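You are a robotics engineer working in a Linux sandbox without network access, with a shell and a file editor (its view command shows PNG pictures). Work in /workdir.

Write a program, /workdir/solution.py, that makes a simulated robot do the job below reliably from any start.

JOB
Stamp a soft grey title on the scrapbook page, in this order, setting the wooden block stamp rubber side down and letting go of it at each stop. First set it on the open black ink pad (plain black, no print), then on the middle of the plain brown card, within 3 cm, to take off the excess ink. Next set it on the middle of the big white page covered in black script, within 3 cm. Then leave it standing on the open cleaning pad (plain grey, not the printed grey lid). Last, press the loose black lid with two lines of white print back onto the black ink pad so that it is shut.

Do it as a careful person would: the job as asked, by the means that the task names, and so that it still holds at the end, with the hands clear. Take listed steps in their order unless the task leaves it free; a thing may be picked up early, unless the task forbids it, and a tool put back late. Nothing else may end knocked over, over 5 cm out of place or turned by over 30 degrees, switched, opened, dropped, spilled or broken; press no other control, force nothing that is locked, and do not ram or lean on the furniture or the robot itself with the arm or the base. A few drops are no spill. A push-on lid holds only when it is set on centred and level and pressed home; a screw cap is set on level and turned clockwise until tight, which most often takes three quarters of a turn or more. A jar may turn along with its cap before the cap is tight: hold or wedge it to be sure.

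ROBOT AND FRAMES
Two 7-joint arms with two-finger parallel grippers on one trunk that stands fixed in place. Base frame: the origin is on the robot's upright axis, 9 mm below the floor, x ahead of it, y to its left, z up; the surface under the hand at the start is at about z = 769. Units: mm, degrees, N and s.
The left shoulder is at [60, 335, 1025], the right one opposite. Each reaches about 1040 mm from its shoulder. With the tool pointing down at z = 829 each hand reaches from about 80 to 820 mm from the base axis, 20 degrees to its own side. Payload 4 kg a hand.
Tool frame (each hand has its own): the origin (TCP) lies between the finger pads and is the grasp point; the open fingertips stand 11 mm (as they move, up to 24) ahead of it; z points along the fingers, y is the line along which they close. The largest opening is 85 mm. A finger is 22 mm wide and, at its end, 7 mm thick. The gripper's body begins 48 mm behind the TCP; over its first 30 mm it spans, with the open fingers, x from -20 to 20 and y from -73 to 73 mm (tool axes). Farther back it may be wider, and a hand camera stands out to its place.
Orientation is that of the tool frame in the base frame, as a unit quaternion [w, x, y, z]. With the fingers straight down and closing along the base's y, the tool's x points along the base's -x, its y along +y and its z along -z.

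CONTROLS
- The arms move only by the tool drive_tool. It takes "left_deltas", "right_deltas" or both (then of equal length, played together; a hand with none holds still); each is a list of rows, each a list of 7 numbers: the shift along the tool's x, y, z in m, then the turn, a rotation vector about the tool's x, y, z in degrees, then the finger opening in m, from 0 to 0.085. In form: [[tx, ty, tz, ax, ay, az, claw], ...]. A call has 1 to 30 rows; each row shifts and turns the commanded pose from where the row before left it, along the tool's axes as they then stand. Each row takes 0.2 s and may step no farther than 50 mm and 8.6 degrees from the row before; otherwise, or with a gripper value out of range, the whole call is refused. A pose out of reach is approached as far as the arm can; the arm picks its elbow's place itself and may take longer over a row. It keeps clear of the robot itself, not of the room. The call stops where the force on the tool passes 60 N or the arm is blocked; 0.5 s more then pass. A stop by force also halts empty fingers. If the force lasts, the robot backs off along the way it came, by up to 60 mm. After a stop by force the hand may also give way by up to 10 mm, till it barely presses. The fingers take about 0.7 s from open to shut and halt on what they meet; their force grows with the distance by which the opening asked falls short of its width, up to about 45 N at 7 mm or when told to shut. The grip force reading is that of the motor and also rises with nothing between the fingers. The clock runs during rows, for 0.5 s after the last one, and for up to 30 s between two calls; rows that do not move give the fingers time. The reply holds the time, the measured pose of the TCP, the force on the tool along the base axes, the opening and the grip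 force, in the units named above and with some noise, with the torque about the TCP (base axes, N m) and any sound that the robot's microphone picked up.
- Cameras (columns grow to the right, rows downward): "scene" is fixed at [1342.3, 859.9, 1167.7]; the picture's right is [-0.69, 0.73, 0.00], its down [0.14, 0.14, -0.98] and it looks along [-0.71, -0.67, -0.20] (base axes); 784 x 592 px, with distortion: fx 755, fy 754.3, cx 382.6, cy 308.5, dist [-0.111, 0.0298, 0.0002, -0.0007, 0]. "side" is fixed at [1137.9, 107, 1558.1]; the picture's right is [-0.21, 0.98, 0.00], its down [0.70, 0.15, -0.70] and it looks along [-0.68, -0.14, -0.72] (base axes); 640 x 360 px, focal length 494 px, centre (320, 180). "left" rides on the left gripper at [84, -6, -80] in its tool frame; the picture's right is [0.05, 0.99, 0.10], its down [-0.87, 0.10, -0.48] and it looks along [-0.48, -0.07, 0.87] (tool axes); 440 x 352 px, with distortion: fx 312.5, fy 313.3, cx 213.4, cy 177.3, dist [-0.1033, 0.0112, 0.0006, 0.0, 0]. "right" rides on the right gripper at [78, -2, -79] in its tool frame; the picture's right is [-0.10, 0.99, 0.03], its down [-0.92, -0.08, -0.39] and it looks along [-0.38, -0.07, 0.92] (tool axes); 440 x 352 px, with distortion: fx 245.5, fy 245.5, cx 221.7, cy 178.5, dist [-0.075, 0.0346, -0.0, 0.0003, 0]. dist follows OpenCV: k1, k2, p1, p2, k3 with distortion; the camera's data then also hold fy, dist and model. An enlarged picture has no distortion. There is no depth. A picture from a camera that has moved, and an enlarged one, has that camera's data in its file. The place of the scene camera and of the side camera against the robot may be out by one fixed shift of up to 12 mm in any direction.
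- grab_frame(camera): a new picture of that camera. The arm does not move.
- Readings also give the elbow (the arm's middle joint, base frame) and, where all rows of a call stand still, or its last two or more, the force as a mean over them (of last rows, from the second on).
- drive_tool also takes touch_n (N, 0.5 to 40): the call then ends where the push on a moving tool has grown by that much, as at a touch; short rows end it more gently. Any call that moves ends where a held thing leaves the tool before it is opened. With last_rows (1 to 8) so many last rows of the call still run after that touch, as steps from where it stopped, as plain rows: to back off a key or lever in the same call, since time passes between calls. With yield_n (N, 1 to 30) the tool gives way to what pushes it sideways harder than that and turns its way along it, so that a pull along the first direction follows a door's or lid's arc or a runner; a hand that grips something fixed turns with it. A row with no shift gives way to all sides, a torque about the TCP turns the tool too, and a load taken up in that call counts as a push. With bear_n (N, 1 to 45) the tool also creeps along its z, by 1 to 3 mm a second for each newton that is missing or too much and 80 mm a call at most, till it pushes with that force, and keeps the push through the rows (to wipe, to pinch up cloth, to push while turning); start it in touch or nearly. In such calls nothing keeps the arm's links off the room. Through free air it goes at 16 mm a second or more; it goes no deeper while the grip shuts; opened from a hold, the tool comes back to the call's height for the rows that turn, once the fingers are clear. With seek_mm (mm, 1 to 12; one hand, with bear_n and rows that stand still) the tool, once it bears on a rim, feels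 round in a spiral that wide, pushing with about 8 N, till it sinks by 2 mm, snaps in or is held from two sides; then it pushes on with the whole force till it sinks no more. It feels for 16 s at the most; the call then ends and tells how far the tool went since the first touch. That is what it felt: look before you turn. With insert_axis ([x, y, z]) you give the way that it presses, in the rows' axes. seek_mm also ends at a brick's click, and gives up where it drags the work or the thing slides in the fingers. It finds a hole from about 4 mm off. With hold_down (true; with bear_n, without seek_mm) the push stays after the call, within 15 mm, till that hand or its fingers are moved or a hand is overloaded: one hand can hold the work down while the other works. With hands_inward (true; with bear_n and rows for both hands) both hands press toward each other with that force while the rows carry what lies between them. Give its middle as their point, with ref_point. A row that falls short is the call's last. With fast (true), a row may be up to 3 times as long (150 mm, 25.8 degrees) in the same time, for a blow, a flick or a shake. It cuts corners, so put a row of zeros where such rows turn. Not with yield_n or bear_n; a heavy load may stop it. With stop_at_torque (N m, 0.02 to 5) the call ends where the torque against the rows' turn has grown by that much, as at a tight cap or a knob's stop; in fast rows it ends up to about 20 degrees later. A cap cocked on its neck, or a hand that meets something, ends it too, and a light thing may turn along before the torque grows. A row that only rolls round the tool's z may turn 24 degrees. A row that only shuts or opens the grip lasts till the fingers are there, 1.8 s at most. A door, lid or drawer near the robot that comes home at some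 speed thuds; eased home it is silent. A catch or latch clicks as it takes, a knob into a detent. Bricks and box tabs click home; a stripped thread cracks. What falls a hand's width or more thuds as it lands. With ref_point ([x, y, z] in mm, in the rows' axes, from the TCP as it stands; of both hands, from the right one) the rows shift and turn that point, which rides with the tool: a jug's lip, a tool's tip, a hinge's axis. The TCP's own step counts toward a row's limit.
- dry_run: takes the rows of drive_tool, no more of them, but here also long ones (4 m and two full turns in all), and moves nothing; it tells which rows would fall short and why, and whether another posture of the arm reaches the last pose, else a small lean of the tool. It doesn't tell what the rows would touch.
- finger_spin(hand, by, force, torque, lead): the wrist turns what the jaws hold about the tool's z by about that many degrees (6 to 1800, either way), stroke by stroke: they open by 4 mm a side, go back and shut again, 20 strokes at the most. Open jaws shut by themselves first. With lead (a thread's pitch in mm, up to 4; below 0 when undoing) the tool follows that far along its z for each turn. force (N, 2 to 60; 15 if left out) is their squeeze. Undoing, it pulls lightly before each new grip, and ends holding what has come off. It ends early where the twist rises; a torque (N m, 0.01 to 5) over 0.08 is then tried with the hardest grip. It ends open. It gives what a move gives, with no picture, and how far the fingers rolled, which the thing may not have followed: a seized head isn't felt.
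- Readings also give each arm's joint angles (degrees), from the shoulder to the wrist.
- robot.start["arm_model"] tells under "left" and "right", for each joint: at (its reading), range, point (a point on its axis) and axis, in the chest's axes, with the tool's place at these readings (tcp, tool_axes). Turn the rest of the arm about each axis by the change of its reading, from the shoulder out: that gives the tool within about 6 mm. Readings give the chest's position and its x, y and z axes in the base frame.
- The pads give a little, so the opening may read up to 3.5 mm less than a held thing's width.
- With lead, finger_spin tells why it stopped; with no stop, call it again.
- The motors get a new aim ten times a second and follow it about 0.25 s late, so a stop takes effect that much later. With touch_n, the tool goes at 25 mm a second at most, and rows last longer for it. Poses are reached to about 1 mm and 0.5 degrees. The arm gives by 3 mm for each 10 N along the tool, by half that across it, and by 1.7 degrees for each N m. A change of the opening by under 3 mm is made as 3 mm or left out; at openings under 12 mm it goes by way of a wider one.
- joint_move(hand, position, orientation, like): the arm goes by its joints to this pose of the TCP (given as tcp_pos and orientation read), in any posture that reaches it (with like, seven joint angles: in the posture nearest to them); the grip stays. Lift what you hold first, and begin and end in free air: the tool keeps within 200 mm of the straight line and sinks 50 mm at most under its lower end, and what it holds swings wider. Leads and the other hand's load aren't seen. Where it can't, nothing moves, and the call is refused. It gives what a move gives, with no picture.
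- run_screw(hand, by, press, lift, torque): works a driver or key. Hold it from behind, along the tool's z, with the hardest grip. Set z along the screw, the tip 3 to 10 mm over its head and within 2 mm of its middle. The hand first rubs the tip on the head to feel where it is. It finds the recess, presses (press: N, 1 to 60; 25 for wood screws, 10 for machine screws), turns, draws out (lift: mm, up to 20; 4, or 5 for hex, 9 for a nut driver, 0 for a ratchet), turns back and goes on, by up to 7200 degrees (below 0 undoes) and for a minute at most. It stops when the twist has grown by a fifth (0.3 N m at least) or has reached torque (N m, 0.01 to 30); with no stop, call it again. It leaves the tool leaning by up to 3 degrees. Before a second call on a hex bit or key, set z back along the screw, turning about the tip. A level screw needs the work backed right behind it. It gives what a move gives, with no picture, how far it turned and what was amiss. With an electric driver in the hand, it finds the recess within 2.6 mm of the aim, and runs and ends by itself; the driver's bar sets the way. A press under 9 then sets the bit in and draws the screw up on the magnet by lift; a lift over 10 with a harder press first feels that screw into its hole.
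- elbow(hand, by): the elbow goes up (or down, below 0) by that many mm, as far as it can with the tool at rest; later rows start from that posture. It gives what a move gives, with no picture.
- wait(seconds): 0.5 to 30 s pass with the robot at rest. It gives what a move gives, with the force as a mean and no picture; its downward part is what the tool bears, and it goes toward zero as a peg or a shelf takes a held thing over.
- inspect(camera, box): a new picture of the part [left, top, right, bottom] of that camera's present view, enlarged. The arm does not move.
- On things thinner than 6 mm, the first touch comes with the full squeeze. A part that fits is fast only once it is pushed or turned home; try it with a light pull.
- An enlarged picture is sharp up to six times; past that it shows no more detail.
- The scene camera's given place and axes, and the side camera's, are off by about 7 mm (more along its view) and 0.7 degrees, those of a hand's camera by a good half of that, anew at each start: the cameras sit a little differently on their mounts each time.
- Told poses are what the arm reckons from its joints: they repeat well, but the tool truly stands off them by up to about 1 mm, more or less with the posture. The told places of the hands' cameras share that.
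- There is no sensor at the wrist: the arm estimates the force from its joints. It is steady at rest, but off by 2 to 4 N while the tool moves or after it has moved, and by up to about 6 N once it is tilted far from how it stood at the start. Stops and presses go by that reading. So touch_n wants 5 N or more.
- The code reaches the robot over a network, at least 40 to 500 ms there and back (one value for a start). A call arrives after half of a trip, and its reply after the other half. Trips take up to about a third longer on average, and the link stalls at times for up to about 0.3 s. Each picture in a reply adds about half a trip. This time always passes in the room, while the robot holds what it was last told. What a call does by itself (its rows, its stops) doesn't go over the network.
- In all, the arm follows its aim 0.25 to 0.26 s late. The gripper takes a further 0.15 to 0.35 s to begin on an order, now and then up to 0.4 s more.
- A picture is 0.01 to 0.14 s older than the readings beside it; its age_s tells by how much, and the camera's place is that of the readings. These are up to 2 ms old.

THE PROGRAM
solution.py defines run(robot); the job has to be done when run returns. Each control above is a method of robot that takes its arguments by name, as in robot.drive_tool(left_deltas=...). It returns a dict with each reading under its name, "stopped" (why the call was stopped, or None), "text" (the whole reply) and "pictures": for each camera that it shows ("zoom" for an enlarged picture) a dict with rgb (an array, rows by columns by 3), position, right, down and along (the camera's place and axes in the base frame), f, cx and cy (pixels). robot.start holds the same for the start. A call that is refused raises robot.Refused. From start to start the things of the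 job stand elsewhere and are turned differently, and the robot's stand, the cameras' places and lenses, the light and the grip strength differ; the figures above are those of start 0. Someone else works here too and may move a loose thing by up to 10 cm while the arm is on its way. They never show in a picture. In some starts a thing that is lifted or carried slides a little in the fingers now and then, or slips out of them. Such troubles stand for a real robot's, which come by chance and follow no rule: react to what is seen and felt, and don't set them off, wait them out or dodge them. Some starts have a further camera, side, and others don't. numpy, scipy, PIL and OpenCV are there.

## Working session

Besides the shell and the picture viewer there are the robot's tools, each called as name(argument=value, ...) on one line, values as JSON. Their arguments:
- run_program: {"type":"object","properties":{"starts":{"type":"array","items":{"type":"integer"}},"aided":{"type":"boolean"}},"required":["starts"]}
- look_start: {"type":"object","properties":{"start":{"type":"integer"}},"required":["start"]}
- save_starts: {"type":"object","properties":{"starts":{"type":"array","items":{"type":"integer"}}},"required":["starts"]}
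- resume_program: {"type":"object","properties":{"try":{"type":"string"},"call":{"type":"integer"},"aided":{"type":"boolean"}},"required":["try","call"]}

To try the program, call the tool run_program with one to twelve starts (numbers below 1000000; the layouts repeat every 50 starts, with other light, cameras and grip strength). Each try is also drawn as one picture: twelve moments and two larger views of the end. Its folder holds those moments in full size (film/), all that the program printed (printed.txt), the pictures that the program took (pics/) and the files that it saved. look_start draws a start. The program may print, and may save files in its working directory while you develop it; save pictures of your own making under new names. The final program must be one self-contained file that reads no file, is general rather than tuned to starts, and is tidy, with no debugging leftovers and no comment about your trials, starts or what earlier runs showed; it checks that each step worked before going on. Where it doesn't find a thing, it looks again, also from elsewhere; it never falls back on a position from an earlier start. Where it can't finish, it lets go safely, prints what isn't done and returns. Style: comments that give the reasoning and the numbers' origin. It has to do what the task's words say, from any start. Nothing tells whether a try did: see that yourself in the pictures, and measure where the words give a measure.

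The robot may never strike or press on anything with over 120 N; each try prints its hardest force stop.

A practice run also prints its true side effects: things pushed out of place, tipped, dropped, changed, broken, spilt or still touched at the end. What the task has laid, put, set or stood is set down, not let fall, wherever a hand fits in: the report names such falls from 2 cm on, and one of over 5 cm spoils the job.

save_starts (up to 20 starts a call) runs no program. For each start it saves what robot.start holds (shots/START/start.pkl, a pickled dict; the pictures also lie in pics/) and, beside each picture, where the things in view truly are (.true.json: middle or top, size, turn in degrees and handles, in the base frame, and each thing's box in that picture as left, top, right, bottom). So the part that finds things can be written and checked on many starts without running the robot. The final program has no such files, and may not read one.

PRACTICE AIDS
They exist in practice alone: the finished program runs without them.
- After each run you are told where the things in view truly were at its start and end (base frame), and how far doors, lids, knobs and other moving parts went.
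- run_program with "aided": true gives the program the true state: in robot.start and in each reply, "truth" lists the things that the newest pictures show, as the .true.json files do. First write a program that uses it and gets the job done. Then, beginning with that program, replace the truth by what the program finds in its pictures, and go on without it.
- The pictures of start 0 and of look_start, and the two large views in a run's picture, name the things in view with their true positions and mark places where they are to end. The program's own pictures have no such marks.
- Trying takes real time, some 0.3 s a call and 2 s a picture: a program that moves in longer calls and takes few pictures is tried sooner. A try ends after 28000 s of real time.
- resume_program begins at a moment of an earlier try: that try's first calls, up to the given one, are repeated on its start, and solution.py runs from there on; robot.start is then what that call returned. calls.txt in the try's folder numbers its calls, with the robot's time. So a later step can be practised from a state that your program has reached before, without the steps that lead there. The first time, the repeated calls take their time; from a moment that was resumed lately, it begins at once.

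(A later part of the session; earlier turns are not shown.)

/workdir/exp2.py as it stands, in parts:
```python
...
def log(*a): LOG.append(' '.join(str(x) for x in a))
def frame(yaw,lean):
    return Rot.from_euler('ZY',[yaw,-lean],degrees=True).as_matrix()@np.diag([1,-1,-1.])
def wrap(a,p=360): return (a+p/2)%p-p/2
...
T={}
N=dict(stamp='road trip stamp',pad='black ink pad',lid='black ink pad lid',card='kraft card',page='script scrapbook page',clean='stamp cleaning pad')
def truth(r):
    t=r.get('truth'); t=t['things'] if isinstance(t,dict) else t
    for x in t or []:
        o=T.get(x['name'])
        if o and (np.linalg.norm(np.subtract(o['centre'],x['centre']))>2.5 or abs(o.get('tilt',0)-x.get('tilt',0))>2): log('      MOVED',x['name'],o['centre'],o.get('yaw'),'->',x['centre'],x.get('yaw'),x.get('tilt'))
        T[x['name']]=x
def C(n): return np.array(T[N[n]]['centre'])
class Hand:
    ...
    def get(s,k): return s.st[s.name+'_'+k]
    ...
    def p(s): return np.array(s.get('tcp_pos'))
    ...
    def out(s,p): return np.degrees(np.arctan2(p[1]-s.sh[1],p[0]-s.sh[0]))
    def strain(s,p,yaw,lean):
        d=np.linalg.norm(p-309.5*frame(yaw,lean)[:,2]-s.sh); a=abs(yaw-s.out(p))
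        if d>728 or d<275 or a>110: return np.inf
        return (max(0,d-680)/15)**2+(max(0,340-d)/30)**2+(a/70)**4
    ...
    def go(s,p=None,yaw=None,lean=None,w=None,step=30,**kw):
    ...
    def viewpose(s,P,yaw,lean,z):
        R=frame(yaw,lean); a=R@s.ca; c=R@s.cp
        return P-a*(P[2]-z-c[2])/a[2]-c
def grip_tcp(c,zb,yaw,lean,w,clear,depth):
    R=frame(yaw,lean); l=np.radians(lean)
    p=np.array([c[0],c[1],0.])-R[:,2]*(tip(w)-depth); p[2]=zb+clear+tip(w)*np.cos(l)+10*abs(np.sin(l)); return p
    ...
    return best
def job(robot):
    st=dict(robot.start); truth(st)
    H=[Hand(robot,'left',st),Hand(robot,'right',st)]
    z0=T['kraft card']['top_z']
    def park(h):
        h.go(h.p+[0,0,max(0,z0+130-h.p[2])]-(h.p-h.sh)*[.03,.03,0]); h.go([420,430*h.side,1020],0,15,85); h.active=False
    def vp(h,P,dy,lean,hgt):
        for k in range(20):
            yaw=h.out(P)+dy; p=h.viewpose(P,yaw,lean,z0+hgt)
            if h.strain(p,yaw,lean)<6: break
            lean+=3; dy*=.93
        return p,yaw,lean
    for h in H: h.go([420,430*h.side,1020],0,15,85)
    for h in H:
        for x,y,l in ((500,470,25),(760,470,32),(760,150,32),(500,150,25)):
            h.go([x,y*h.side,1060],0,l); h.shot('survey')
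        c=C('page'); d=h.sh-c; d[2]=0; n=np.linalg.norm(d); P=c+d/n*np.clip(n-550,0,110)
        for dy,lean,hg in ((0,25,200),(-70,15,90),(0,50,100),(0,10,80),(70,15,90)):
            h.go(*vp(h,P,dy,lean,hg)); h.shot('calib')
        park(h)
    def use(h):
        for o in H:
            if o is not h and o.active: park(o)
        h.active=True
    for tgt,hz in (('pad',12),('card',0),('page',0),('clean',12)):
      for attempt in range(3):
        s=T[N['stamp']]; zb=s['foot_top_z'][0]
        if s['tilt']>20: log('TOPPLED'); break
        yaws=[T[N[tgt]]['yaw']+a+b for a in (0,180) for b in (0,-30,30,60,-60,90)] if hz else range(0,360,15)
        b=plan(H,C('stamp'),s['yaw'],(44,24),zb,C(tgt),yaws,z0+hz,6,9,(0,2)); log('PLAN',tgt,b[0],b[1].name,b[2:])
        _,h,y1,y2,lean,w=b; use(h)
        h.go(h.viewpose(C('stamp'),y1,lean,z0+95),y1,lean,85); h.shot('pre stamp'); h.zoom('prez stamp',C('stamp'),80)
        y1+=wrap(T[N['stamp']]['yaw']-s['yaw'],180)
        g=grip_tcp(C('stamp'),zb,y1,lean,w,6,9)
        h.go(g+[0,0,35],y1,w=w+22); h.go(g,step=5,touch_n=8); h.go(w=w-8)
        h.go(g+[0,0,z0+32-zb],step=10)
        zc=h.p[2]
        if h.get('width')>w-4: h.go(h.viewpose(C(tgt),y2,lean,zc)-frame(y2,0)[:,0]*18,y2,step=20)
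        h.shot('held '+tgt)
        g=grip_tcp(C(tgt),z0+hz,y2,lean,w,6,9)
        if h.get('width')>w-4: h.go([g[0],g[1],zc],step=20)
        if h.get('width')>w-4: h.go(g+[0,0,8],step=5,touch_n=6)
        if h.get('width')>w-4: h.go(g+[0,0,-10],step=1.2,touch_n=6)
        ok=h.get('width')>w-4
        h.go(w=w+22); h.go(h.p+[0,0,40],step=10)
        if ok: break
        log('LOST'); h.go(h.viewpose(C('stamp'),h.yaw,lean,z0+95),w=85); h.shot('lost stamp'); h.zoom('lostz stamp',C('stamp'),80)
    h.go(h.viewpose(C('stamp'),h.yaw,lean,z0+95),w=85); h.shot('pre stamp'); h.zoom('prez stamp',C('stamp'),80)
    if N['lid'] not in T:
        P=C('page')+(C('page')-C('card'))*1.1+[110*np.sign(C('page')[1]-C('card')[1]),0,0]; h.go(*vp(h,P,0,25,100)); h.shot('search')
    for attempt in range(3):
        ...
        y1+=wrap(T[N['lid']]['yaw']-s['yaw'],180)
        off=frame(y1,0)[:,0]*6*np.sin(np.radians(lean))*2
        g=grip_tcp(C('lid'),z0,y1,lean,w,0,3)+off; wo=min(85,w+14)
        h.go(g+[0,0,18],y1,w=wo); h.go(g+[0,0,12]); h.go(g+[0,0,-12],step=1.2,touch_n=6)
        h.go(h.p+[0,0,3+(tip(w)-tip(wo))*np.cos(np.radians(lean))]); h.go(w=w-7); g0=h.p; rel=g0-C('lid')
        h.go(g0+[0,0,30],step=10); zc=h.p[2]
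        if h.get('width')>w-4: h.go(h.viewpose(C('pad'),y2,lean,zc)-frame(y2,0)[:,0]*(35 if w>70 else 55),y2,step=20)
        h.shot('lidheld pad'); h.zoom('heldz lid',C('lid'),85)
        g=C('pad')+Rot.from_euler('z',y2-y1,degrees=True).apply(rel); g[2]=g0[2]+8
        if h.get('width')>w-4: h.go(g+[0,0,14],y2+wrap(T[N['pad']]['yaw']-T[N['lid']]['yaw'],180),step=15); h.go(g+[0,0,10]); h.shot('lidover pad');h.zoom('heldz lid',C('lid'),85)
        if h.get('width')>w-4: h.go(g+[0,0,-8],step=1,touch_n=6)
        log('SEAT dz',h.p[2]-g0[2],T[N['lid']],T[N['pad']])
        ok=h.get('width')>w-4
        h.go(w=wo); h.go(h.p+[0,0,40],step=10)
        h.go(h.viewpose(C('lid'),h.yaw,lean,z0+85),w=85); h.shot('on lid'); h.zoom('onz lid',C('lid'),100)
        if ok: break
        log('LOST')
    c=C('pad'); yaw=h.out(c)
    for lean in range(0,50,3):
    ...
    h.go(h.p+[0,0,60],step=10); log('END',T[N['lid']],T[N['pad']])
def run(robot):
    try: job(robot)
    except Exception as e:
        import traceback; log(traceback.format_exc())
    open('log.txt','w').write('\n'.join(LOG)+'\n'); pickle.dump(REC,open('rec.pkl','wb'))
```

```bash
cd /workdir; d=$(ls -d runs/* | tail -1); grep '##\|Error' $d/log.txt
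```

```text
  ## wait [835.8 246.4 806.5] [-1.0, -0.5, 1.8] page [844. 246. 769.] stamp [844. 246. 791.] 0
  ## d [835.9 246.2 800.8] [0.2, -0.5, 1.8] page [844. 246. 769.] stamp [844. 246. 785.] 0
  ## d [835.8 246.2 799.8] [0.1, 0.1, 1.9] page [844. 246. 769.] stamp [844. 246. 784.] 0
  ## wait [835.8 246.3 799.9] [0.1, 0.1, 1.8] page [844. 246. 769.] stamp [844. 246. 784.] 0
  ## d [835.8 246.2 799.9] [0.8, -0.1, 1.5] page [844. 246. 769.] stamp [844. 246. 784.] 0
  ## wait [835.8 246.2 799.9] [0.8, -0.2, 1.5] page [844. 246. 769.] stamp [844. 246. 784.] 0
  ## d [836.  246.3 798.9] [0.0, -0.7, 2.1] page [844. 246. 769.] stamp [844. 246. 783.] 0
  ## wait [836.  246.3 798.8] [0.0, -0.9, 2.3] page [844. 246. 769.] stamp [844. 246. 783.] 0
  ## d [836.1 246.3 798. ] [-0.4, -0.4, 3.3] page [844. 247. 769.] stamp [844. 246. 782.] 0
  ## wait [836.  246.3 798. ] [-0.5, -0.1, 3.3] page [844. 247. 769.] stamp [844. 246. 782.] 0
  ## d [836.  246.3 798. ] [-0.5, -0.1, 3.2] page [844. 247. 769.] stamp [844. 246. 782.] 0
  ## wait [836.  246.3 798. ] [-0.5, -0.1, 3.3] page [844. 247. 769.] stamp [844. 246. 782.] 0
  ## open [836.  246.1 797. ] [-0.5, -0.3, 2.7] page [844. 246. 769.] stamp [844. 247. 782.] 0
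  ## wait [836.  246.2 797. ] [-0.5, -0.4, 2.7] page [844. 246. 769.] stamp [844. 247. 782.] 0
  ## close [835.9 246.8 797. ] [-0.8, 0.0, 2.2] page [844. 246. 769.] stamp [845. 247. 782.] 0
  ## wait [835.9 246.8 797. ] [-0.9, -0.1, 2.2] page [844. 246. 769.] stamp [845. 247. 782.] 0
  ## open [836.  246.5 797.1] [-0.5, 0.8, 1.6] page [844. 246. 769.] stamp [845. 247. 782.] 0
  ## wait [836.1 246.5 797.3] [-0.5, 0.8, 1.5] page [844. 246. 769.] stamp [845. 247. 782.] 0
  ## close [836.3 246.7 797.3] [0.4, 1.6, 1.5] page [844. 246. 769.] stamp [845. 247. 783.] 0
  ## wait [836.3 246.8 797.4] [0.3, 1.4, 1.4] page [844. 246. 769.] stamp [845. 247. 783.] 0
  ## d [836.5 245.9 797. ] [0.1, 1.9, 4.0] page [844. 238. 769.] stamp [845. 246. 782.] 1
  ## wait [836.4 246.  797. ] [0.4, 1.9, 4.6] page [844. 239. 769.] stamp [845. 246. 782.] 1
  ## d [836.5 246.2 797. ] [0.0, 1.7, 5.8] page [844. 238. 769.] stamp [845. 246. 782.] 1
  ## wait [836.5 246.2 797. ] [0.1, 1.7, 5.9] page [844. 238. 769.] stamp [845. 246. 782.] 1
  ## d [836.7 246.2 796.9] [-0.7, 1.6, 6.9] page [844. 238. 769.] stamp [845. 246. 782.] 1
  ## wait [836.8 246.2 796.9] [-0.6, 1.6, 6.9] page [844. 238. 769.] stamp [845. 246. 782.] 1
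  ## up [835.9 246.3 804.7] [1.0, -0.3, 1.6] page [844. 238. 769.] stamp [845. 246. 790.] 1
```

```bash
cd /workdir; python3 - <<'E'
s=open('exp2.py').read()
a=s.index('def job(robot)'); b=s.index('def run(robot)')
s=s[:a]+'''def job(robot):
    st=dict(robot.start); st['pictures']=robot.grab_frame(camera='left')['pictures']; truth(st)
    h=Hand(robot,'left',st); h.yaw=0;h.lean=37;h.w=36
    h.go(h.p+[0,0,-7.5],step=2); h.go(w=64); h.go(h.p+[0,0,40])
    rng=np.random.default_rng(0)
    for i in range(36):
        mode=i%3; w=(24,44)[i//3%2]; lean=rng.uniform(25,45)
        y=wrap(T[N['stamp']]['yaw']+(90 if w==44 else 0),180)
        if abs(y)>50: w=68-w; y=wrap(y+90,180)
        y+=rng.normal()*2
        g=grip_tcp(C('stamp')+rng.normal(size=3),769,y,lean,w,6,9)
        h.go(g+[0,0,35],y,lean,w+20); h.go(g,step=5)
        P=[C('page')]
        if mode==0: h.go(w=w-8)
        elif mode==1: h.go(w=w-3)
        else: h.go(w=w+8); h.go(h.p+[0,0,3],w=w-8,step=.4,touch_n=30)
        z=h.p[2]; P.append(C('page')); f=h.get('grasp_force')
        h.go(h.p+[0,0,20],step=10); h.go(w=w-8); P.append(C('page'))
        rel=h.p[2]-C('stamp')[2]; tilt=T[N['stamp']]['tilt']
        y2=rng.choice([-45,45])+rng.normal()
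        g2=grip_tcp(C('page')+rng.normal(size=3)*2,769,y2,lean,w,6,9); g2[2]=(z if mode<2 else z-2)+1.5
        h.go(g2+[0,0,15],y2); h.go(g2,step=3,touch_n=6); P.append(C('page')); zz=C('stamp')[2]
        h.go(w=w+20); h.go(h.p+[0,0,35]); P.append(C('page'))
        log('##',mode,w,round(lean),'close/lift/place/open',np.round(np.linalg.norm(np.diff(P,axis=0),axis=1)),'f',f,'tilt',tilt,'z-g',round(z-g[2],1),'rel',round(rel-(g[2]-782.3),1),'zrel',zz)
'''+s[b:]
open('solution.py','w').write(s)
E
```

```text
(no output)
```

resume_program(try="006_start14", call=107, aided=true)

```text
start 14: the program ran to its end; ended at 732 s after 340 calls; force stops 0; side effects: none; picture: runs/008_start14/film.png
truly, at the start (base frame, mm): road trip stamp middle [917.0, -16.0, 782.0], turned 71.0 degrees; black ink pad middle [778.0, 40.0, 775.0], turned -149.0 degrees; kraft card middle [929.0, 458.0, 769.0], its own corners [[979.0, 419.0, 769.0], [981.0, 495.0, 769.0], [879.0, 498.0, 769.0], [878.0, 421.0, 769.0]], 100% lying open; script scrapbook page middle [844.0, 246.0, 769.0], its own corners [[986.0, 83.0, 769.0], [1006.0, 387.0, 769.0], [702.0, 408.0, 769.0], [682.0, 104.0, 769.0]], 100% lying open; stamp cleaning pad middle [417.0, 96.0, 775.0], turned -51.0 degrees; stamp cleaning pad lid middle [479.0, 218.0, 773.0], turned 37.0 degrees; teal ink pad lid middle [559.0, 119.0, 780.0], turned 86.0 degrees; teal ink pad middle [559.0, 119.0, 775.0], turned 86.0 degrees; paper pad's cover middle [590.0, -154.0, 775.0], turned to -0.0 degrees (shut 0.0, open 180.0); stylus middle [488.0, 341.0, 773.0], turned 51.0 degrees; teal dotted pad sheet middle [589.0, -154.0, 773.0], its own corners [[659.0, -235.0, 773.0], [670.0, -83.0, 773.0], [520.0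, -72.0, 773.0], [509.0, -224.0, 774.0]], 100% lying open; blue check pad sheet middle [589.0, -154.0, 772.0], its own corners [[659.0, -235.0, 772.0], [670.0, -83.0, 772.0], [520.0, -72.0, 773.0], [509.0, -224.0, 773.0]], 100% lying open; paper pad middle [588.0, -153.0, 772.0], turned 86.0 degrees; yellow leaf pad sheet middle [589.0, -154.0, 772.0], its own corners [[659.0, -235.0, 772.0], [670.0, -83.0, 772.0], [520.0, -72.0, 772.0], [509.0, -224.0, 772.0]], 100% lying open; brown sprig pad sheet middle [589.0, -154.0, 772.0], its own corners [[659.0, -235.0, 772.0], [670.0, -83.0, 772.0], [520.0, -72.0, 772.0], [509.0, -224.0, 772.0]], 100% lying open; coral striped pad sheet middle [589.0, -154.0, 771.0], its own corners [[659.0, -235.0, 771.0], [670.0, -83.0, 771.0], [520.0, -72.0, 771.0], [509.0, -224.0, 771.0]], 100% lying open
truly, at the end (base frame, mm): road trip stamp middle [838.0, 243.0, 782.0], turned 136.0 degrees; black ink pad middle [778.0, 40.0, 775.0], turned -149.0 degrees; kraft card middle [930.0, 462.0, 769.0], its own corners [[978.0, 421.0, 769.0], [984.0, 497.0, 769.0], [883.0, 504.0, 769.0], [877.0, 428.0, 769.0]], 100% lying open; script scrapbook page middle [843.0, 245.0, 769.0], its own corners [[985.0, 83.0, 769.0], [1005.0, 387.0, 769.0], [701.0, 408.0, 769.0], [681.0, 103.0, 769.0]], 100% lying open; stamp cleaning pad middle [417.0, 96.0, 775.0], turned -51.0 degrees; punch lever middle [493.0, -316.0, 806.0], turned to -0.0 degrees (shut 0.0, open 12.0); journaling pen middle [622.0, 357.0, 773.0], turned 93.0 degrees; tag punch middle [498.0, -322.0, 784.0], turned 39.0 degrees; black ink pad lid middle [667.0, 16.0, 773.0], turned 86.0 degrees; teal ink pad lid middle [559.0, 119.0, 780.0], turned 86.0 degrees; teal ink pad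 middle [559.0, 119.0, 775.0], turned 86.0 degrees; pencil middle [563.0, 381.0, 772.0], turned 81.0 degrees; coffee mug middle [780.0, 553.0, 816.0], turned 82.0 degrees; paper burnisher middle [964.0, -87.0, 772.0], turned -177.0 degrees; eraser middle [620.0, 519.0, 775.0], turned 93.0 degrees; stamp cleaning pad lid middle [479.0, 218.0, 773.0], turned 37.0 degrees
truly, parts that move: paper pad's cover turns from 0 (shut) to 180 (open) degrees: -0 at the start, -0 to -0 on the way, -0 at the end; punch lever turns from 0 (shut) to 12 (open) degrees: -0 at the start, -0 to -0 on the way, -0 at the end
```

```bash
cd /workdir; d=$(ls -d runs/* | tail -1); grep '##\|Error' $d/log.txt | sort | sed 's/close.lift.place.open//'
```

```text
## 0 24 33  [0. 0. 0. 0.] f 30.5 tilt 1 z-g 0.9 rel 0.1 zrel 783.0
## 0 24 41  [0. 0. 0. 0.] f 30.8 tilt 1 z-g 0.5 rel 0.4 zrel 784.0
## 0 24 41  [0. 0. 0. 0.] f 31.0 tilt 0 z-g -0.5 rel -0.1 zrel 783.0
## 0 24 43  [0. 0. 0. 0.] f 30.2 tilt 0 z-g 0.4 rel 0.5 zrel 785.0
## 0 24 44  [0. 0. 0. 0.] f 30.3 tilt 1 z-g -0.4 rel 0.2 zrel 784.0
## 0 44 26  [0. 0. 0. 0.] f 42.8 tilt 0 z-g -0.5 rel -0.5 zrel 784.0
## 0 44 27  [1. 0. 0. 0.] f 30.3 tilt 0 z-g 0.3 rel 0.5 zrel 784.0
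## 0 44 29  [0. 0. 0. 0.] f 30.7 tilt 1 z-g 0.6 rel 0.4 zrel 784.0
## 0 44 35  [0. 0. 0. 0.] f 30.5 tilt 0 z-g 0.6 rel 0.7 zrel 784.0
## 0 44 38  [0. 0. 0. 0.] f 42.0 tilt 0 z-g 0.7 rel -0.1 zrel 784.0
## 0 44 38  [1. 0. 0. 0.] f 31.0 tilt 1 z-g 0.3 rel 0.8 zrel 784.0
## 0 44 41  [0. 1. 0. 0.] f 42.0 tilt 1 z-g -0.2 rel -0.5 zrel 784.0
## 1 24 35  [1. 0. 0. 0.] f 20.8 tilt 1 z-g 0.2 rel -0.4 zrel 783.0
## 1 24 39  [0. 0. 0. 0.] f 20.5 tilt 0 z-g -0.2 rel -0.1 zrel 784.0
## 1 24 41  [0. 0. 0. 0.] f 17.7 tilt 0 z-g -0.6 rel -1.0 zrel 785.0
## 1 24 43  [0. 0. 0. 0.] f 16.5 tilt 1 z-g 0.3 rel 0.5 zrel 785.0
## 1 24 43  [0. 0. 0. 0.] f 20.2 tilt 0 z-g -0.4 rel -0.7 zrel 784.0
## 1 24 44  [0. 0. 0. 0.] f 16.2 tilt 1 z-g -0.1 rel -0.3 zrel 783.0
## 1 44 27  [1. 0. 0. 0.] f 20.9 tilt 0 z-g 0.3 rel 0.6 zrel 784.0
## 1 44 39  [0. 0. 0. 0.] f 17.1 tilt 1 z-g -0.7 rel -1.0 zrel 784.0
## 1 44 42  [0. 0. 0. 0.] f 16.4 tilt 0 z-g -1.1 rel -0.9 zrel 784.0
## 1 44 44  [0. 0. 0. 0.] f 16.3 tilt 0 z-g 0.2 rel 0.6 zrel 783.0
## 1 44 44  [0. 0. 0. 0.] f 17.0 tilt 1 z-g 0.0 rel 0.0 zrel 784.0
## 1 44 44  [0. 1. 0. 0.] f 16.5 tilt 0 z-g 0.1 rel -0.3 zrel 784.0
## 2 24 27  [0. 0. 0. 0.] f 41.4 tilt 1 z-g 2.8 rel -0.4 zrel 785.0
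## 2 24 33  [0. 0. 0. 0.] f 41.6 tilt 1 z-g 2.5 rel -0.2 zrel 783.0
## 2 24 33  [0. 0. 0. 0.] f 42.2 tilt 0 z-g 4.2 rel 0.8 zrel 783.0
## 2 24 41  [0. 0. 0. 0.] f 42.4 tilt 0 z-g 2.5 rel -0.3 zrel 784.0
## 2 24 44  [0. 0. 0. 0.] f 42.1 tilt 0 z-g 3.0 rel -0.8 zrel 785.0
## 2 24 45  [0. 0. 0. 1.] f 42.1 tilt 0 z-g 3.4 rel -0.4 zrel 786.0
## 2 44 25  [1. 0. 0. 0.] f 42.1 tilt 0 z-g 2.0 rel 0.1 zrel 785.0
## 2 44 27  [0. 0. 0. 0.] f 41.9 tilt 0 z-g 3.1 rel 0.4 zrel 785.0
## 2 44 31  [0. 0. 0. 0.] f 42.2 tilt 0 z-g 2.7 rel -0.2 zrel 784.0
## 2 44 40  [1. 0. 0. 0.] f 42.3 tilt 1 z-g 2.5 rel -0.3 zrel 785.0
## 2 44 42  [1. 0. 0. 0.] f 41.8 tilt 0 z-g 3.1 rel 0.5 zrel 786.0
## 2 44 44  [0. 0. 0. 0.] f 42.0 tilt 0 z-g 4.0 rel 1.2 zrel 785.0
```

```bash
cd /workdir; python3 - <<'E'
s=open('exp2.py').read()
s=s.replace('''        for k in range(20):
            yaw=h.out(P)+dy; p=h.viewpose(P,yaw,lean,z0+hgt)
            if h.strain(p,yaw,lean)<6: break
            lean+=3; dy*=.93
        return p,yaw,lean''','''        o=[(h.viewpose(P,h.out(P)+dy*k,l,z0+hgt),h.out(P)+dy*k,l,((l-lean)/10)**2+(dy*(1-k)/15)**2) for k in np.linspace(0,1,8) for l in range(10,61,5)]
        return min(o,key=lambda a:a[3]+h.strain(*a[:3]))[:3]''')
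s=s.replace("if o and (np","if o and 'pennant' not in x['name'] and (np")
s=s.replace("h.go(g,step=5,touch_n=8); h.go(w=w-8)","h.go(g,step=5,touch_n=8); h.go(w=w+8); h.go(h.p+[0,0,3],w=w-8,step=.4,touch_n=30)")
s=s.replace("h.go(g+[0,0,-10],step=1.2,touch_n=6)","h.go(g+[0,0,2.5],step=1.2,touch_n=6)")
s=s.replace("g[2]=g0[2]+8\n","g[2]=g0[2]+8\n        rng=np.random.default_rng(int(C('page')[0])); an=rng.uniform(0,6.28); mg=rng.uniform(1,3); g[:2]+=mg*np.array([np.cos(an),np.sin(an)]); log('OFFSET',np.round(frame(y2,0).T@[mg*np.cos(an),mg*np.sin(an),0],1))\n")
open('exp2.py','w').write(s); open('solution.py','w').write(s)
E
```

```text
(no output)
```

run_program(starts=[1,26,17,2,19,21,13,28,33,10], aided=true)

```text
start 1: the program ran to its end; ended at 233 s after 168 calls; force stops 0; side effects: none; picture: runs/009_start1/film.png
truly, at the start (base frame, mm): road trip stamp middle [585.0, 20.0, 779.0], turned -163.0 degrees; black ink pad middle [729.0, -30.0, 772.0], turned 59.0 degrees; kraft card middle [599.0, -466.0, 766.0], its own corners [[547.0, -430.0, 766.0], [550.0, -506.0, 766.0], [651.0, -502.0, 766.0], [648.0, -426.0, 766.0]], 100% lying open; script scrapbook page middle [670.0, -248.0, 766.0], its own corners [[518.0, -95.0, 766.0], [517.0, -400.0, 766.0], [822.0, -401.0, 766.0], [823.0, -96.0, 766.0]], 100% lying open; stamp cleaning pad middle [808.0, -281.0, 772.0], turned 123.0 degrees; mint card middle [543.0, 155.0, 766.0], its own corners [[491.0, 190.0, 766.0], [494.0, 114.0, 766.0], [596.0, 119.0, 766.0], [592.0, 195.0, 766.0]], 100% lying open; paper burnisher middle [565.0, 69.0, 769.0], turned 2.0 degrees; glue stick cap middle [641.0, 309.0, 845.0], turned -114.0 degrees; ink dauber middle [495.0, 320.0,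 794.0], turned -90.0 degrees; glue stick middle [641.0, 309.0, 806.0], turned -114.0 degrees; pink dotted paper middle [707.0, 172.0, 767.0], its own corners [[623.0, 241.0, 767.0], [638.0, 89.0, 767.0], [790.0, 104.0, 767.0], [775.0, 256.0, 767.0]], 100% lying open; green sprig paper middle [713.0, 180.0, 766.0], its own corners [[636.0, 256.0, 766.0], [637.0, 103.0, 766.0], [790.0, 105.0, 766.0], [788.0, 257.0, 766.0]], 100% lying open; yellow check paper middle [719.0, 188.0, 766.0], its own corners [[649.0, 270.0, 766.0], [637.0, 118.0, 766.0], [789.0, 106.0, 766.0], [801.0, 258.0, 766.0]], 100% lying open; embossing crank middle [723.0, 345.0, 889.0], turned to 0.0 degrees (shut 0.0, open 1440.0); embossing folder's lid middle [611.0, 443.0, 804.0], turned to -0.0 degrees (shut 0.0, open 110.0); embossing folder middle [614.0, 444.0, 799.0], slid to 0.0 (shut 0.0, open 200.0)
truly, at the end (base frame, mm): road trip stamp middle [808.0, -281.0, 791.0], turned -177.0 degrees; black ink pad middle [732.0, -27.0, 772.0], turned 59.0 degrees; kraft card middle [599.0, -466.0, 766.0], its own corners [[547.0, -430.0, 766.0], [550.0, -506.0, 766.0], [651.0, -502.0, 766.0], [648.0, -425.0, 766.0]], 100% lying open; script scrapbook page middle [670.0, -248.0, 766.0], its own corners [[518.0, -95.0, 766.0], [517.0, -400.0, 766.0], [822.0, -401.0, 766.0], [823.0, -96.0, 766.0]], 100% lying open; stamp cleaning pad middle [808.0, -281.0, 772.0], turned 123.0 degrees; black ink pad lid middle [732.0, -27.0, 777.0], turned -121.0 degrees; paper burnisher middle [565.0, 69.0, 769.0], turned 2.0 degrees; pink dotted paper middle [707.0, 172.0, 767.0], its own corners [[623.0, 241.0, 767.0], [638.0, 89.0, 767.0], [790.0, 104.0, 767.0], [775.0, 256.0, 767.0]], 100% lying open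; green sprig paper middle [713.0, 180.0, 766.0], its own corners [[636.0, 256.0, 766.0], [637.0, 103.0, 766.0], [790.0, 105.0, 766.0], [788.0, 257.0, 766.0]], 100% lying open; yellow check paper middle [719.0, 188.0, 766.0], its own corners [[649.0, 270.0, 766.0], [637.0, 118.0, 766.0], [789.0, 106.0, 766.0], [801.0, 258.0, 766.0]], 100% lying open; teal ink pad lid middle [947.0, -103.0, 777.0], turned -90.0 degrees; teal ink pad middle [947.0, -103.0, 772.0], turned -90.0 degrees; paper pad's cover middle [898.0, 167.0, 772.0], turned to -0.0 degrees (shut 0.0, open 180.0); teal dotted pad sheet middle [898.0, 167.0, 769.0], its own corners [[823.0, 244.0, 769.0], [822.0, 91.0, 769.0], [973.0, 90.0, 770.0], [974.0, 243.0, 770.0]], 100% lying open; blue check pad sheet middle [898.0, 167.0, 769.0], its own corners [[823.0, 244.0, 769.0], [822.0, 91.0, 769.0], [973.0, 90.0, 770.0], [974.0, 243.0, 770.0]], 100% lying open; yellow leaf pad sheet middle [898.0, 167.0, 769.0], its own corners [[823.0, 244.0, 769.0], [822.0, 91.0, 769.0], [973.0, 90.0, 769.0], [974.0, 243.0, 769.0]], 100% lying open
truly, parts that move: embossing crank turns from 0 (shut) to 1440 (open) degrees: 0 at the start, 0 to 0 on the way, 0 at the end; embossing folder's lid turns from 0 (shut) to 110 (open) degrees: -0 at the start, -0 to -0 on the way, -0 at the end; embossing folder slides from 0 (shut) to 200 (open) mm: 0 at the start, 0 to 0 on the way, 0 at the end; paper pad's cover turns from 0 (shut) to 180 (open) degrees: -0 at the start, -0 to -0 on the way, -0 at the end; album cover turns from 0 (shut) to 180 (open) degrees: -0 at the start, -0 to -0 on the way, -0 at the end

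start 26: the program ran to its end; ended at 280 s after 172 calls; force stops 0; side effects: none; picture: runs/009_start26/film.png
truly, at the start (base frame, mm): road trip stamp middle [648.0, -17.0, 781.0], turned 117.0 degrees; black ink pad middle [647.0, 63.0, 774.0], turned 34.0 degrees; kraft card middle [556.0, -427.0, 768.0], its own corners [[502.0, -394.0, 768.0], [509.0, -469.0, 768.0], [610.0, -460.0, 768.0], [603.0, -384.0, 768.0]], 100% lying open; script scrapbook page middle [616.0, -205.0, 768.0], its own corners [[456.0, -61.0, 768.0], [471.0, -365.0, 768.0], [776.0, -350.0, 768.0], [760.0, -45.0, 768.0]], 100% lying open; stamp cleaning pad middle [993.0, -278.0, 774.0], turned 117.0 degrees; glue stick cap middle [464.0, 384.0, 848.0], turned -43.0 degrees; embossing crank middle [699.0, 411.0, 891.0], turned to 0.0 degrees (shut 0.0, open 1440.0); glue stick middle [464.0, 384.0, 808.0], turned -43.0 degrees; green sprig paper middle [636.0, 225.0, 769.0], its own corners [[555.0, 296.0, 769.0], [565.0, 144.0, 768.0], [717.0, 153.0, 769.0], [707.0, 306.0, 769.0]], 100% lying open; pink dotted paper middle [630.0, 216.0, 769.0], its own corners [[544.0, 280.0, 769.0], [566.0, 130.0, 769.0], [717.0, 152.0, 769.0], [694.0, 303.0, 769.0]], 100% lying open; yellow check paper middle [642.0, 233.0, 768.0], its own corners [[567.0, 311.0, 768.0], [564.0, 159.0, 768.0], [716.0, 155.0, 768.0], [720.0, 307.0, 768.0]], 100% lying open; ink dauber middle [411.0, 353.0, 796.0], turned -87.0 degrees; mint card middle [469.0, 190.0, 768.0], its own corners [[414.0, 223.0, 768.0], [422.0, 147.0, 768.0], [523.0, 157.0, 768.0], [515.0, 233.0, 768.0]], 100% lying open; blank gift tag middle [736.0, 367.0, 768.0], its own corners [[763.0, 391.0, 768.0],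 [695.0, 388.0, 768.0], [697.0, 343.0, 768.0], [765.0, 346.0, 768.0]], 100% lying open; embossing folder's lid middle [595.0, 519.0, 806.0], turned to -0.0 degrees (shut 0.0, open 110.0); embossing folder middle [598.0, 519.0, 801.0], slid to 0.0 (shut 0.0, open 200.0)
truly, at the end (base frame, mm): road trip stamp middle [993.0, -278.0, 793.0], turned 178.0 degrees; black ink pad middle [647.0, 64.0, 774.0], turned 34.0 degrees; kraft card middle [556.0, -426.0, 768.0], its own corners [[502.0, -393.0, 768.0], [509.0, -469.0, 768.0], [610.0, -460.0, 768.0], [603.0, -384.0, 768.0]], 100% lying open; script scrapbook page middle [616.0, -205.0, 768.0], its own corners [[456.0, -61.0, 768.0], [471.0, -365.0, 768.0], [776.0, -350.0, 768.0], [760.0, -45.0, 768.0]], 100% lying open; stamp cleaning pad middle [993.0, -278.0, 774.0], turned 117.0 degrees; black ink pad lid middle [647.0, 64.0, 779.0], turned -147.0 degrees; pink dotted paper middle [630.0, 216.0, 769.0], its own corners [[544.0, 280.0, 769.0], [566.0, 130.0, 769.0], [717.0, 152.0, 769.0], [694.0, 303.0, 769.0]], 100% lying open; green sprig paper middle [636.0, 225.0, 769.0], its own corners [[555.0, 296.0, 769.0], [565.0, 144.0, 768.0], [717.0, 153.0, 769.0], [707.0, 306.0, 769.0]], 100% lying open; yellow check paper middle [642.0, 233.0, 768.0], its own corners [[567.0, 311.0, 768.0], [564.0, 159.0, 768.0], [716.0, 155.0, 768.0], [720.0, 307.0, 768.0]], 100% lying open; paper burnisher middle [462.0, 94.0, 771.0], turned 10.0 degrees; mint card middle [469.0, 190.0, 768.0], its own corners [[414.0, 223.0, 768.0], [422.0, 147.0, 768.0], [523.0, 157.0, 768.0], [515.0, 233.0, 768.0]], 100% lying open; paper pad's cover middle [821.0, 221.0, 774.0], turned to -0.0 degrees (shut 0.0, open 180.0); teal dotted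 pad sheet middle [822.0, 221.0, 772.0], its own corners [[743.0, 294.0, 772.0], [750.0, 142.0, 772.0], [901.0, 148.0, 772.0], [894.0, 301.0, 772.0]], 100% lying open; paper pad middle [823.0, 221.0, 771.0], turned -87.0 degrees; teal ink pad lid middle [885.0, -46.0, 779.0], turned -87.0 degrees; teal ink pad middle [885.0, -46.0, 774.0], turned -87.0 degrees
truly, parts that move: embossing crank turns from 0 (shut) to 1440 (open) degrees: 0 at the start, 0 to 0 on the way, 0 at the end; embossing folder's lid turns from 0 (shut) to 110 (open) degrees: -0 at the start, -0 to -0 on the way, -0 at the end; embossing folder slides from 0 (shut) to 200 (open) mm: 0 at the start, 0 to 0 on the way, 0 at the end; punch lever turns from 0 (shut) to 12 (open) degrees: -0 at the start, -0 to -0 on the way, -0 at the end; paper pad's cover turns from 0 (shut) to 180 (open) degrees: -0 at the start, -0 to -0 on the way, -0 at the end; album cover turns from 0 (shut) to 180 (open) degrees: -0 at the start, -0 to -0 on the way, -0 at the end

start 17: the program ran to its end; ended at 283 s after 167 calls; force stops 0; side effects: none; picture: runs/009_start17/film.png
truly, at the start (base frame, mm): road trip stamp middle [440.0, -38.0, 772.0], turned -153.0 degrees; black ink pad middle [563.0, 14.0, 765.0], turned 64.0 degrees; kraft card middle [464.0, -462.0, 759.0], its own corners [[411.0, -427.0, 759.0], [416.0, -503.0, 759.0], [517.0, -496.0, 759.0], [512.0, -420.0, 759.0]], 100% lying open; script scrapbook page middle [531.0, -242.0, 759.0], its own corners [[376.0, -92.0, 759.0], [381.0, -397.0, 759.0], [686.0, -392.0, 759.0], [681.0, -88.0, 759.0]], 100% lying open; stamp cleaning pad middle [909.0, -98.0, 765.0], turned -172.0 degrees; embossing crank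 middle [570.0, 353.0, 882.0], turned to 0.0 degrees (shut 0.0, open 1440.0); glue stick cap middle [422.0, 327.0, 839.0], turned -136.0 degrees; glue stick middle [422.0, 327.0, 800.0], turned -136.0 degrees; pink dotted paper middle [561.0, 178.0, 760.0], its own corners [[476.0, 245.0, 760.0], [494.0, 94.0, 760.0], [645.0, 111.0, 760.0], [628.0, 263.0, 760.0]], 100% lying open; green sprig paper middle [567.0, 187.0, 760.0], its own corners [[488.0, 261.0, 760.0], [493.0, 108.0, 760.0], [645.0, 112.0, 760.0], [641.0, 265.0, 760.0]], 100% lying open; yellow check paper middle [573.0, 195.0, 759.0], its own corners [[501.0, 275.0, 759.0], [492.0, 123.0, 759.0], [644.0, 114.0, 759.0], [653.0, 266.0, 759.0]], 100% lying open; mint card middle [398.0, 158.0, 759.0], its own corners [[345.0, 193.0, 759.0], [350.0, 117.0, 759.0], [451.0, 123.0, 759.0], [446.0, 199.0, 759.0]], 100% lying open; ink dauber middle [346.0, 322.0, 787.0], turned -89.0 degrees; paper burnisher middle [393.0, 54.0, 762.0], turned 33.0 degrees; embossing folder's lid middle [462.0, 456.0, 797.0], turned to -0.0 degrees (shut 0.0, open 110.0); blank gift tag middle [671.0, 326.0, 759.0], its own corners [[700.0, 348.0, 759.0], [631.0, 348.0, 759.0], [631.0, 303.0, 759.0], [700.0, 303.0, 759.0]], 100% lying open
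truly, at the end (base frame, mm): road trip stamp middle [907.0, -97.0, 784.0], turned -172.0 degrees; black ink pad middle [563.0, 15.0, 765.0], turned 63.0 degrees; kraft card middle [464.0, -461.0, 759.0], its own corners [[410.0, -426.0, 759.0], [416.0, -502.0, 759.0], [517.0, -495.0, 759.0], [512.0, -419.0, 759.0]], 100% lying open; script scrapbook page middle [531.0, -242.0, 759.0], its own corners [[376.0, -92.0, 759.0], [381.0, -397.0, 759.0], [686.0, -392.0, 759.0], [681.0, -87.0, 759.0]], 100% lying open; stamp cleaning pad middle [909.0, -98.0, 765.0], turned -172.0 degrees; black ink pad lid middle [563.0, 15.0, 771.0], turned -117.0 degrees; pink dotted paper middle [561.0, 178.0, 760.0], its own corners [[476.0, 245.0, 760.0], [494.0, 94.0, 760.0], [645.0, 111.0, 760.0], [628.0, 263.0, 760.0]], 100% lying open; paper burnisher middle [393.0, 54.0, 762.0], turned 33.0 degrees; green sprig paper middle [567.0, 187.0, 760.0], its own corners [[488.0, 261.0, 760.0], [493.0, 108.0, 760.0], [645.0, 112.0, 760.0], [641.0, 265.0, 760.0]], 100% lying open; yellow check paper middle [573.0, 195.0, 759.0], its own corners [[501.0, 275.0, 759.0], [492.0, 123.0, 759.0], [644.0, 114.0, 759.0], [653.0, 266.0, 759.0]], 100% lying open; glue stick cap middle [422.0, 327.0, 839.0], turned -136.0 degrees; embossing crank middle [570.0, 353.0, 882.0], turned to 0.0 degrees (shut 0.0, open 1440.0); embossing folder's lid middle [462.0, 456.0, 797.0], turned to -0.0 degrees (shut 0.0, open 110.0); embossing folder middle [465.0, 457.0, 792.0], slid to 0.0 (shut 0.0, open 200.0); mint card middle [398.0, 158.0, 759.0], its own corners [[345.0, 193.0, 759.0], [350.0, 117.0, 759.0], [451.0, 123.0, 759.0], [446.0, 199.0, 759.0]], 100% lying open; glue stick middle [422.0, 327.0,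 800.0], turned -136.0 degrees
truly, parts that move: embossing crank turns from 0 (shut) to 1440 (open) degrees: 0 at the start, 0 to 0 on the way, 0 at the end; embossing folder's lid turns from 0 (shut) to 110 (open) degrees: -0 at the start, -0 to -0 on the way, -0 at the end; embossing folder slides from 0 (shut) to 200 (open) mm: 0 at the start, 0 to 0 on the way, 0 at the end; punch lever turns from 0 (shut) to 12 (open) degrees: -0 at the start, -0 to -0 on the way, -0 at the end; paper pad's cover turns from 0 (shut) to 180 (open) degrees: -0 at the start, -0 to -0 on the way, -0 at the end

start 2: the program ran to its end; ended at 235 s after 169 calls; force stops 0; side effects: none; picture: runs/009_start2/film.png
truly, at the start (base frame, mm): road trip stamp middle [674.0, 66.0, 781.0], turned -145.0 degrees; black ink pad middle [626.0, -8.0, 774.0], turned -12.0 degrees; kraft card middle [537.0, -450.0, 768.0], its own corners [[485.0, -413.0, 768.0], [487.0, -489.0, 768.0], [588.0, -487.0, 768.0], [587.0, -411.0, 768.0]], 100% lying open; script scrapbook page middle [614.0, -234.0, 768.0], its own corners [[467.0, -77.0, 768.0], [457.0, -382.0, 768.0], [762.0, -392.0, 768.0], [771.0, -87.0, 768.0]], 100% lying open; stamp cleaning pad middle [769.0, -97.0, 774.0], turned -29.0 degrees; mint card middle [500.0, 172.0, 768.0], its own corners [[448.0, 209.0, 768.0], [450.0, 133.0, 768.0], [551.0, 134.0, 768.0], [550.0, 211.0, 768.0]], 100% lying open; paper burnisher middle [489.0, 76.0, 771.0], turned 26.0 degrees; ink dauber middle [456.0, 338.0, 796.0], turned -92.0 degrees; glue stick cap middle [604.0, 347.0, 847.0], turned -113.0 degrees; embossing crank middle [645.0, 367.0, 891.0], turned to 0.0 degrees (shut 0.0, open 1440.0);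 glue stick middle [604.0, 347.0, 808.0], turned -113.0 degrees; pink dotted paper middle [663.0, 185.0, 769.0], its own corners [[582.0, 255.0, 769.0], [593.0, 103.0, 769.0], [745.0, 114.0, 769.0], [734.0, 266.0, 769.0]], 100% lying open; green sprig paper middle [670.0, 192.0, 768.0], its own corners [[595.0, 270.0, 768.0], [592.0, 118.0, 768.0], [744.0, 115.0, 768.0], [747.0, 267.0, 768.0]], 100% lying open; yellow check paper middle [676.0, 200.0, 768.0], its own corners [[608.0, 284.0, 768.0], [592.0, 132.0, 768.0], [744.0, 116.0, 768.0], [760.0, 268.0, 768.0]], 100% lying open; embossing folder's lid middle [563.0, 493.0, 806.0], turned to -0.0 degrees (shut 0.0, open 110.0); long white offcut middle [354.0, -540.0, 766.0], its own corners [[348.0, -461.0, 766.0], [352.0, -619.0, 766.0], [361.0, -618.0, 766.0], [357.0, -461.0, 766.0]], 100% lying open
truly, at the end (base frame, mm): road trip stamp middle [770.0, -97.0, 793.0], turned -149.0 degrees; black ink pad middle [629.0, -8.0, 774.0], turned -11.0 degrees; kraft card middle [537.0, -450.0, 768.0], its own corners [[485.0, -413.0, 768.0], [487.0, -489.0, 768.0], [588.0, -488.0, 768.0], [587.0, -411.0, 768.0]], 100% lying open; script scrapbook page middle [614.0, -234.0, 768.0], its own corners [[467.0, -77.0, 768.0], [457.0, -382.0, 768.0], [762.0, -392.0, 768.0], [771.0, -87.0, 768.0]], 100% lying open; stamp cleaning pad middle [769.0, -97.0, 774.0], turned -29.0 degrees; black ink pad lid middle [629.0, -8.0, 779.0], turned -11.0 degrees; paper burnisher middle [489.0, 76.0, 771.0], turned 26.0 degrees; pink dotted paper middle [663.0, 185.0, 769.0], its own corners [[582.0, 255.0, 769.0], [593.0, 103.0, 769.0], [745.0, 114.0, 769.0], [734.0, 266.0, 769.0]], 100% lying open; green sprig paper middle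 [670.0, 192.0, 768.0], its own corners [[595.0, 270.0, 768.0], [592.0, 118.0, 768.0], [744.0, 115.0, 768.0], [747.0, 267.0, 768.0]], 100% lying open; yellow check paper middle [676.0, 200.0, 768.0], its own corners [[608.0, 284.0, 768.0], [592.0, 132.0, 768.0], [744.0, 116.0, 768.0], [760.0, 268.0, 768.0]], 100% lying open; mint card middle [500.0, 172.0, 768.0], its own corners [[448.0, 209.0, 768.0], [450.0, 133.0, 768.0], [551.0, 134.0, 768.0], [550.0, 211.0, 768.0]], 100% lying open; ink dauber middle [456.0, 338.0, 796.0], turned -92.0 degrees; glue stick cap middle [604.0, 347.0, 847.0], turned -113.0 degrees; embossing crank middle [645.0, 367.0, 891.0], turned to 0.0 degrees (shut 0.0, open 1440.0); teal ink pad lid middle [895.0, -98.0, 779.0], turned -92.0 degrees; teal ink pad middle [895.0, -98.0, 774.0], turned -92.0 degrees
truly, parts that move: embossing crank turns from 0 (shut) to 1440 (open) degrees: 0 at the start, 0 to 0 on the way, 0 at the end; embossing folder's lid turns from 0 (shut) to 110 (open) degrees: -0 at the start, -0 to -0 on the way, -0 at the end; embossing folder slides from 0 (shut) to 200 (open) mm: 0 at the start, 0 to 0 on the way, 0 at the end; paper pad's cover turns from 0 (shut) to 180 (open) degrees: -0 at the start, -0 to -0 on the way, -0 at the end

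start 19: the program ran to its end; ended at 250 s after 172 calls; force stops 0; side effects: none; picture: runs/009_start19/film.png
truly, at the start (base frame, mm): road trip stamp middle [654.0, -31.0, 781.0], turned 128.0 degrees; black ink pad middle [683.0, 61.0, 774.0], turned 95.0 degrees; kraft card middle [619.0, -429.0, 768.0], its own corners [[565.0, -396.0, 768.0], [571.0, -472.0, 768.0], [672.0, -463.0, 768.0], [666.0, -387.0, 768.0]], 100% lying open; script scrapbook page middle [682.0, -209.0, 768.0], its own corners [[524.0, -62.0, 768.0], [535.0, -367.0, 768.0], [839.0, -356.0, 768.0], [828.0, -51.0, 768.0]], 100% lying open; stamp cleaning pad middle [842.0, -167.0, 774.0], turned 82.0 degrees; ink dauber middle [485.0, 352.0, 796.0], turned -88.0 degrees; glue stick cap middle [602.0, 393.0, 848.0], turned -51.0 degrees; mint card middle [540.0, 188.0, 768.0], its own corners [[486.0, 222.0, 768.0], [493.0, 146.0, 768.0], [594.0, 155.0, 768.0], [588.0, 231.0, 768.0]], 100% lying open; glue stick middle [602.0, 393.0, 808.0], turned -51.0 degrees; paper burnisher middle [517.0, 75.0, 771.0], turned 42.0 degrees; embossing crank middle [724.0, 403.0, 891.0], turned to 0.0 degrees (shut 0.0, open 1440.0); pink dotted paper middle [703.0, 212.0, 769.0], its own corners [[617.0, 278.0, 769.0], [637.0, 127.0, 769.0], [788.0, 147.0, 769.0], [768.0, 298.0, 769.0]], 100% lying open; green sprig paper middle [708.0, 220.0, 769.0], its own corners [[629.0, 293.0, 769.0], [636.0, 141.0, 768.0], [788.0, 148.0, 769.0], [781.0, 300.0, 769.0]], 100% lying open; yellow check paper middle [714.0, 229.0, 768.0], its own corners [[641.0, 308.0, 768.0], [635.0, 156.0, 768.0], [787.0, 149.0, 768.0], [793.0, 302.0, 768.0]], 100% lying open; embossing folder's lid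 middle [615.0, 505.0, 806.0], turned to -0.0 degrees (shut 0.0, open 110.0); embossing folder middle [618.0, 506.0, 801.0], slid to 0.0 (shut 0.0, open 200.0)
truly, at the end (base frame, mm): road trip stamp middle [843.0, -167.0, 793.0], turned 172.0 degrees; black ink pad middle [682.0, 60.0, 774.0], turned 95.0 degrees; kraft card middle [619.0, -430.0, 768.0], its own corners [[565.0, -396.0, 768.0], [571.0, -472.0, 768.0], [672.0, -464.0, 768.0], [666.0, -388.0, 768.0]], 100% lying open; script scrapbook page middle [682.0, -209.0, 768.0], its own corners [[524.0, -62.0, 768.0], [535.0, -367.0, 768.0], [839.0, -356.0, 768.0], [828.0, -51.0, 768.0]], 100% lying open; stamp cleaning pad middle [842.0, -167.0, 774.0], turned 82.0 degrees; black ink pad lid middle [679.0, 64.0, 784.0], turned -85.0 degrees; pink dotted paper middle [703.0, 212.0, 769.0], its own corners [[617.0, 278.0, 769.0], [637.0, 127.0, 769.0], [788.0, 147.0, 769.0], [768.0, 298.0, 769.0]], 100% lying open; green sprig paper middle [708.0, 220.0, 769.0], its own corners [[629.0, 293.0, 769.0], [636.0, 141.0, 768.0], [788.0, 148.0, 769.0], [781.0, 300.0, 769.0]], 100% lying open; paper burnisher middle [517.0, 75.0, 771.0], turned 42.0 degrees; yellow check paper middle [714.0, 229.0, 768.0], its own corners [[641.0, 308.0, 768.0], [635.0, 156.0, 768.0], [787.0, 149.0, 768.0], [793.0, 302.0, 768.0]], 100% lying open; mint card middle [540.0, 188.0, 768.0], its own corners [[486.0, 222.0, 768.0], [493.0, 146.0, 768.0], [594.0, 155.0, 768.0], [588.0, 231.0, 768.0]], 100% lying open; glue stick cap middle [602.0, 393.0, 848.0], turned -51.0 degrees; ink dauber middle [485.0, 352.0, 796.0], turned -88.0 degrees; paper pad's cover middle [894.0, 214.0, 774.0], turned to -0.0 degrees (shut 0.0, open 180.0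); teal dotted pad sheet middle [894.0, 214.0, 772.0], its own corners [[816.0, 288.0, 772.0], [821.0, 136.0, 772.0], [972.0, 140.0, 772.0], [967.0, 292.0, 772.0]], 100% lying open; blue check pad sheet middle [894.0, 214.0, 771.0], its own corners [[816.0, 288.0, 771.0], [821.0, 136.0, 771.0], [972.0, 140.0, 772.0], [967.0, 292.0, 772.0]], 100% lying open
truly, parts that move: embossing crank turns from 0 (shut) to 1440 (open) degrees: 0 at the start, 0 to 0 on the way, 0 at the end; embossing folder's lid turns from 0 (shut) to 110 (open) degrees: -0 at the start, -0 to -0 on the way, -0 at the end; embossing folder slides from 0 (shut) to 200 (open) mm: 0 at the start, 0 to 0 on the way, 0 at the end; punch lever turns from 0 (shut) to 12 (open) degrees: -0 at the start, -0 to -0 on the way, -0 at the end; paper pad's cover turns from 0 (shut) to 180 (open) degrees: -0 at the start, -0 to -0 on the way, -0 at the end; album cover turns from 0 (shut) to 180 (open) degrees: -0 at the start, -0 to -0 on the way, -0 at the end

start 21: the program ran to its end; ended at 233 s after 169 calls; force stops 0; side effects: none; picture: runs/009_start21/film.png
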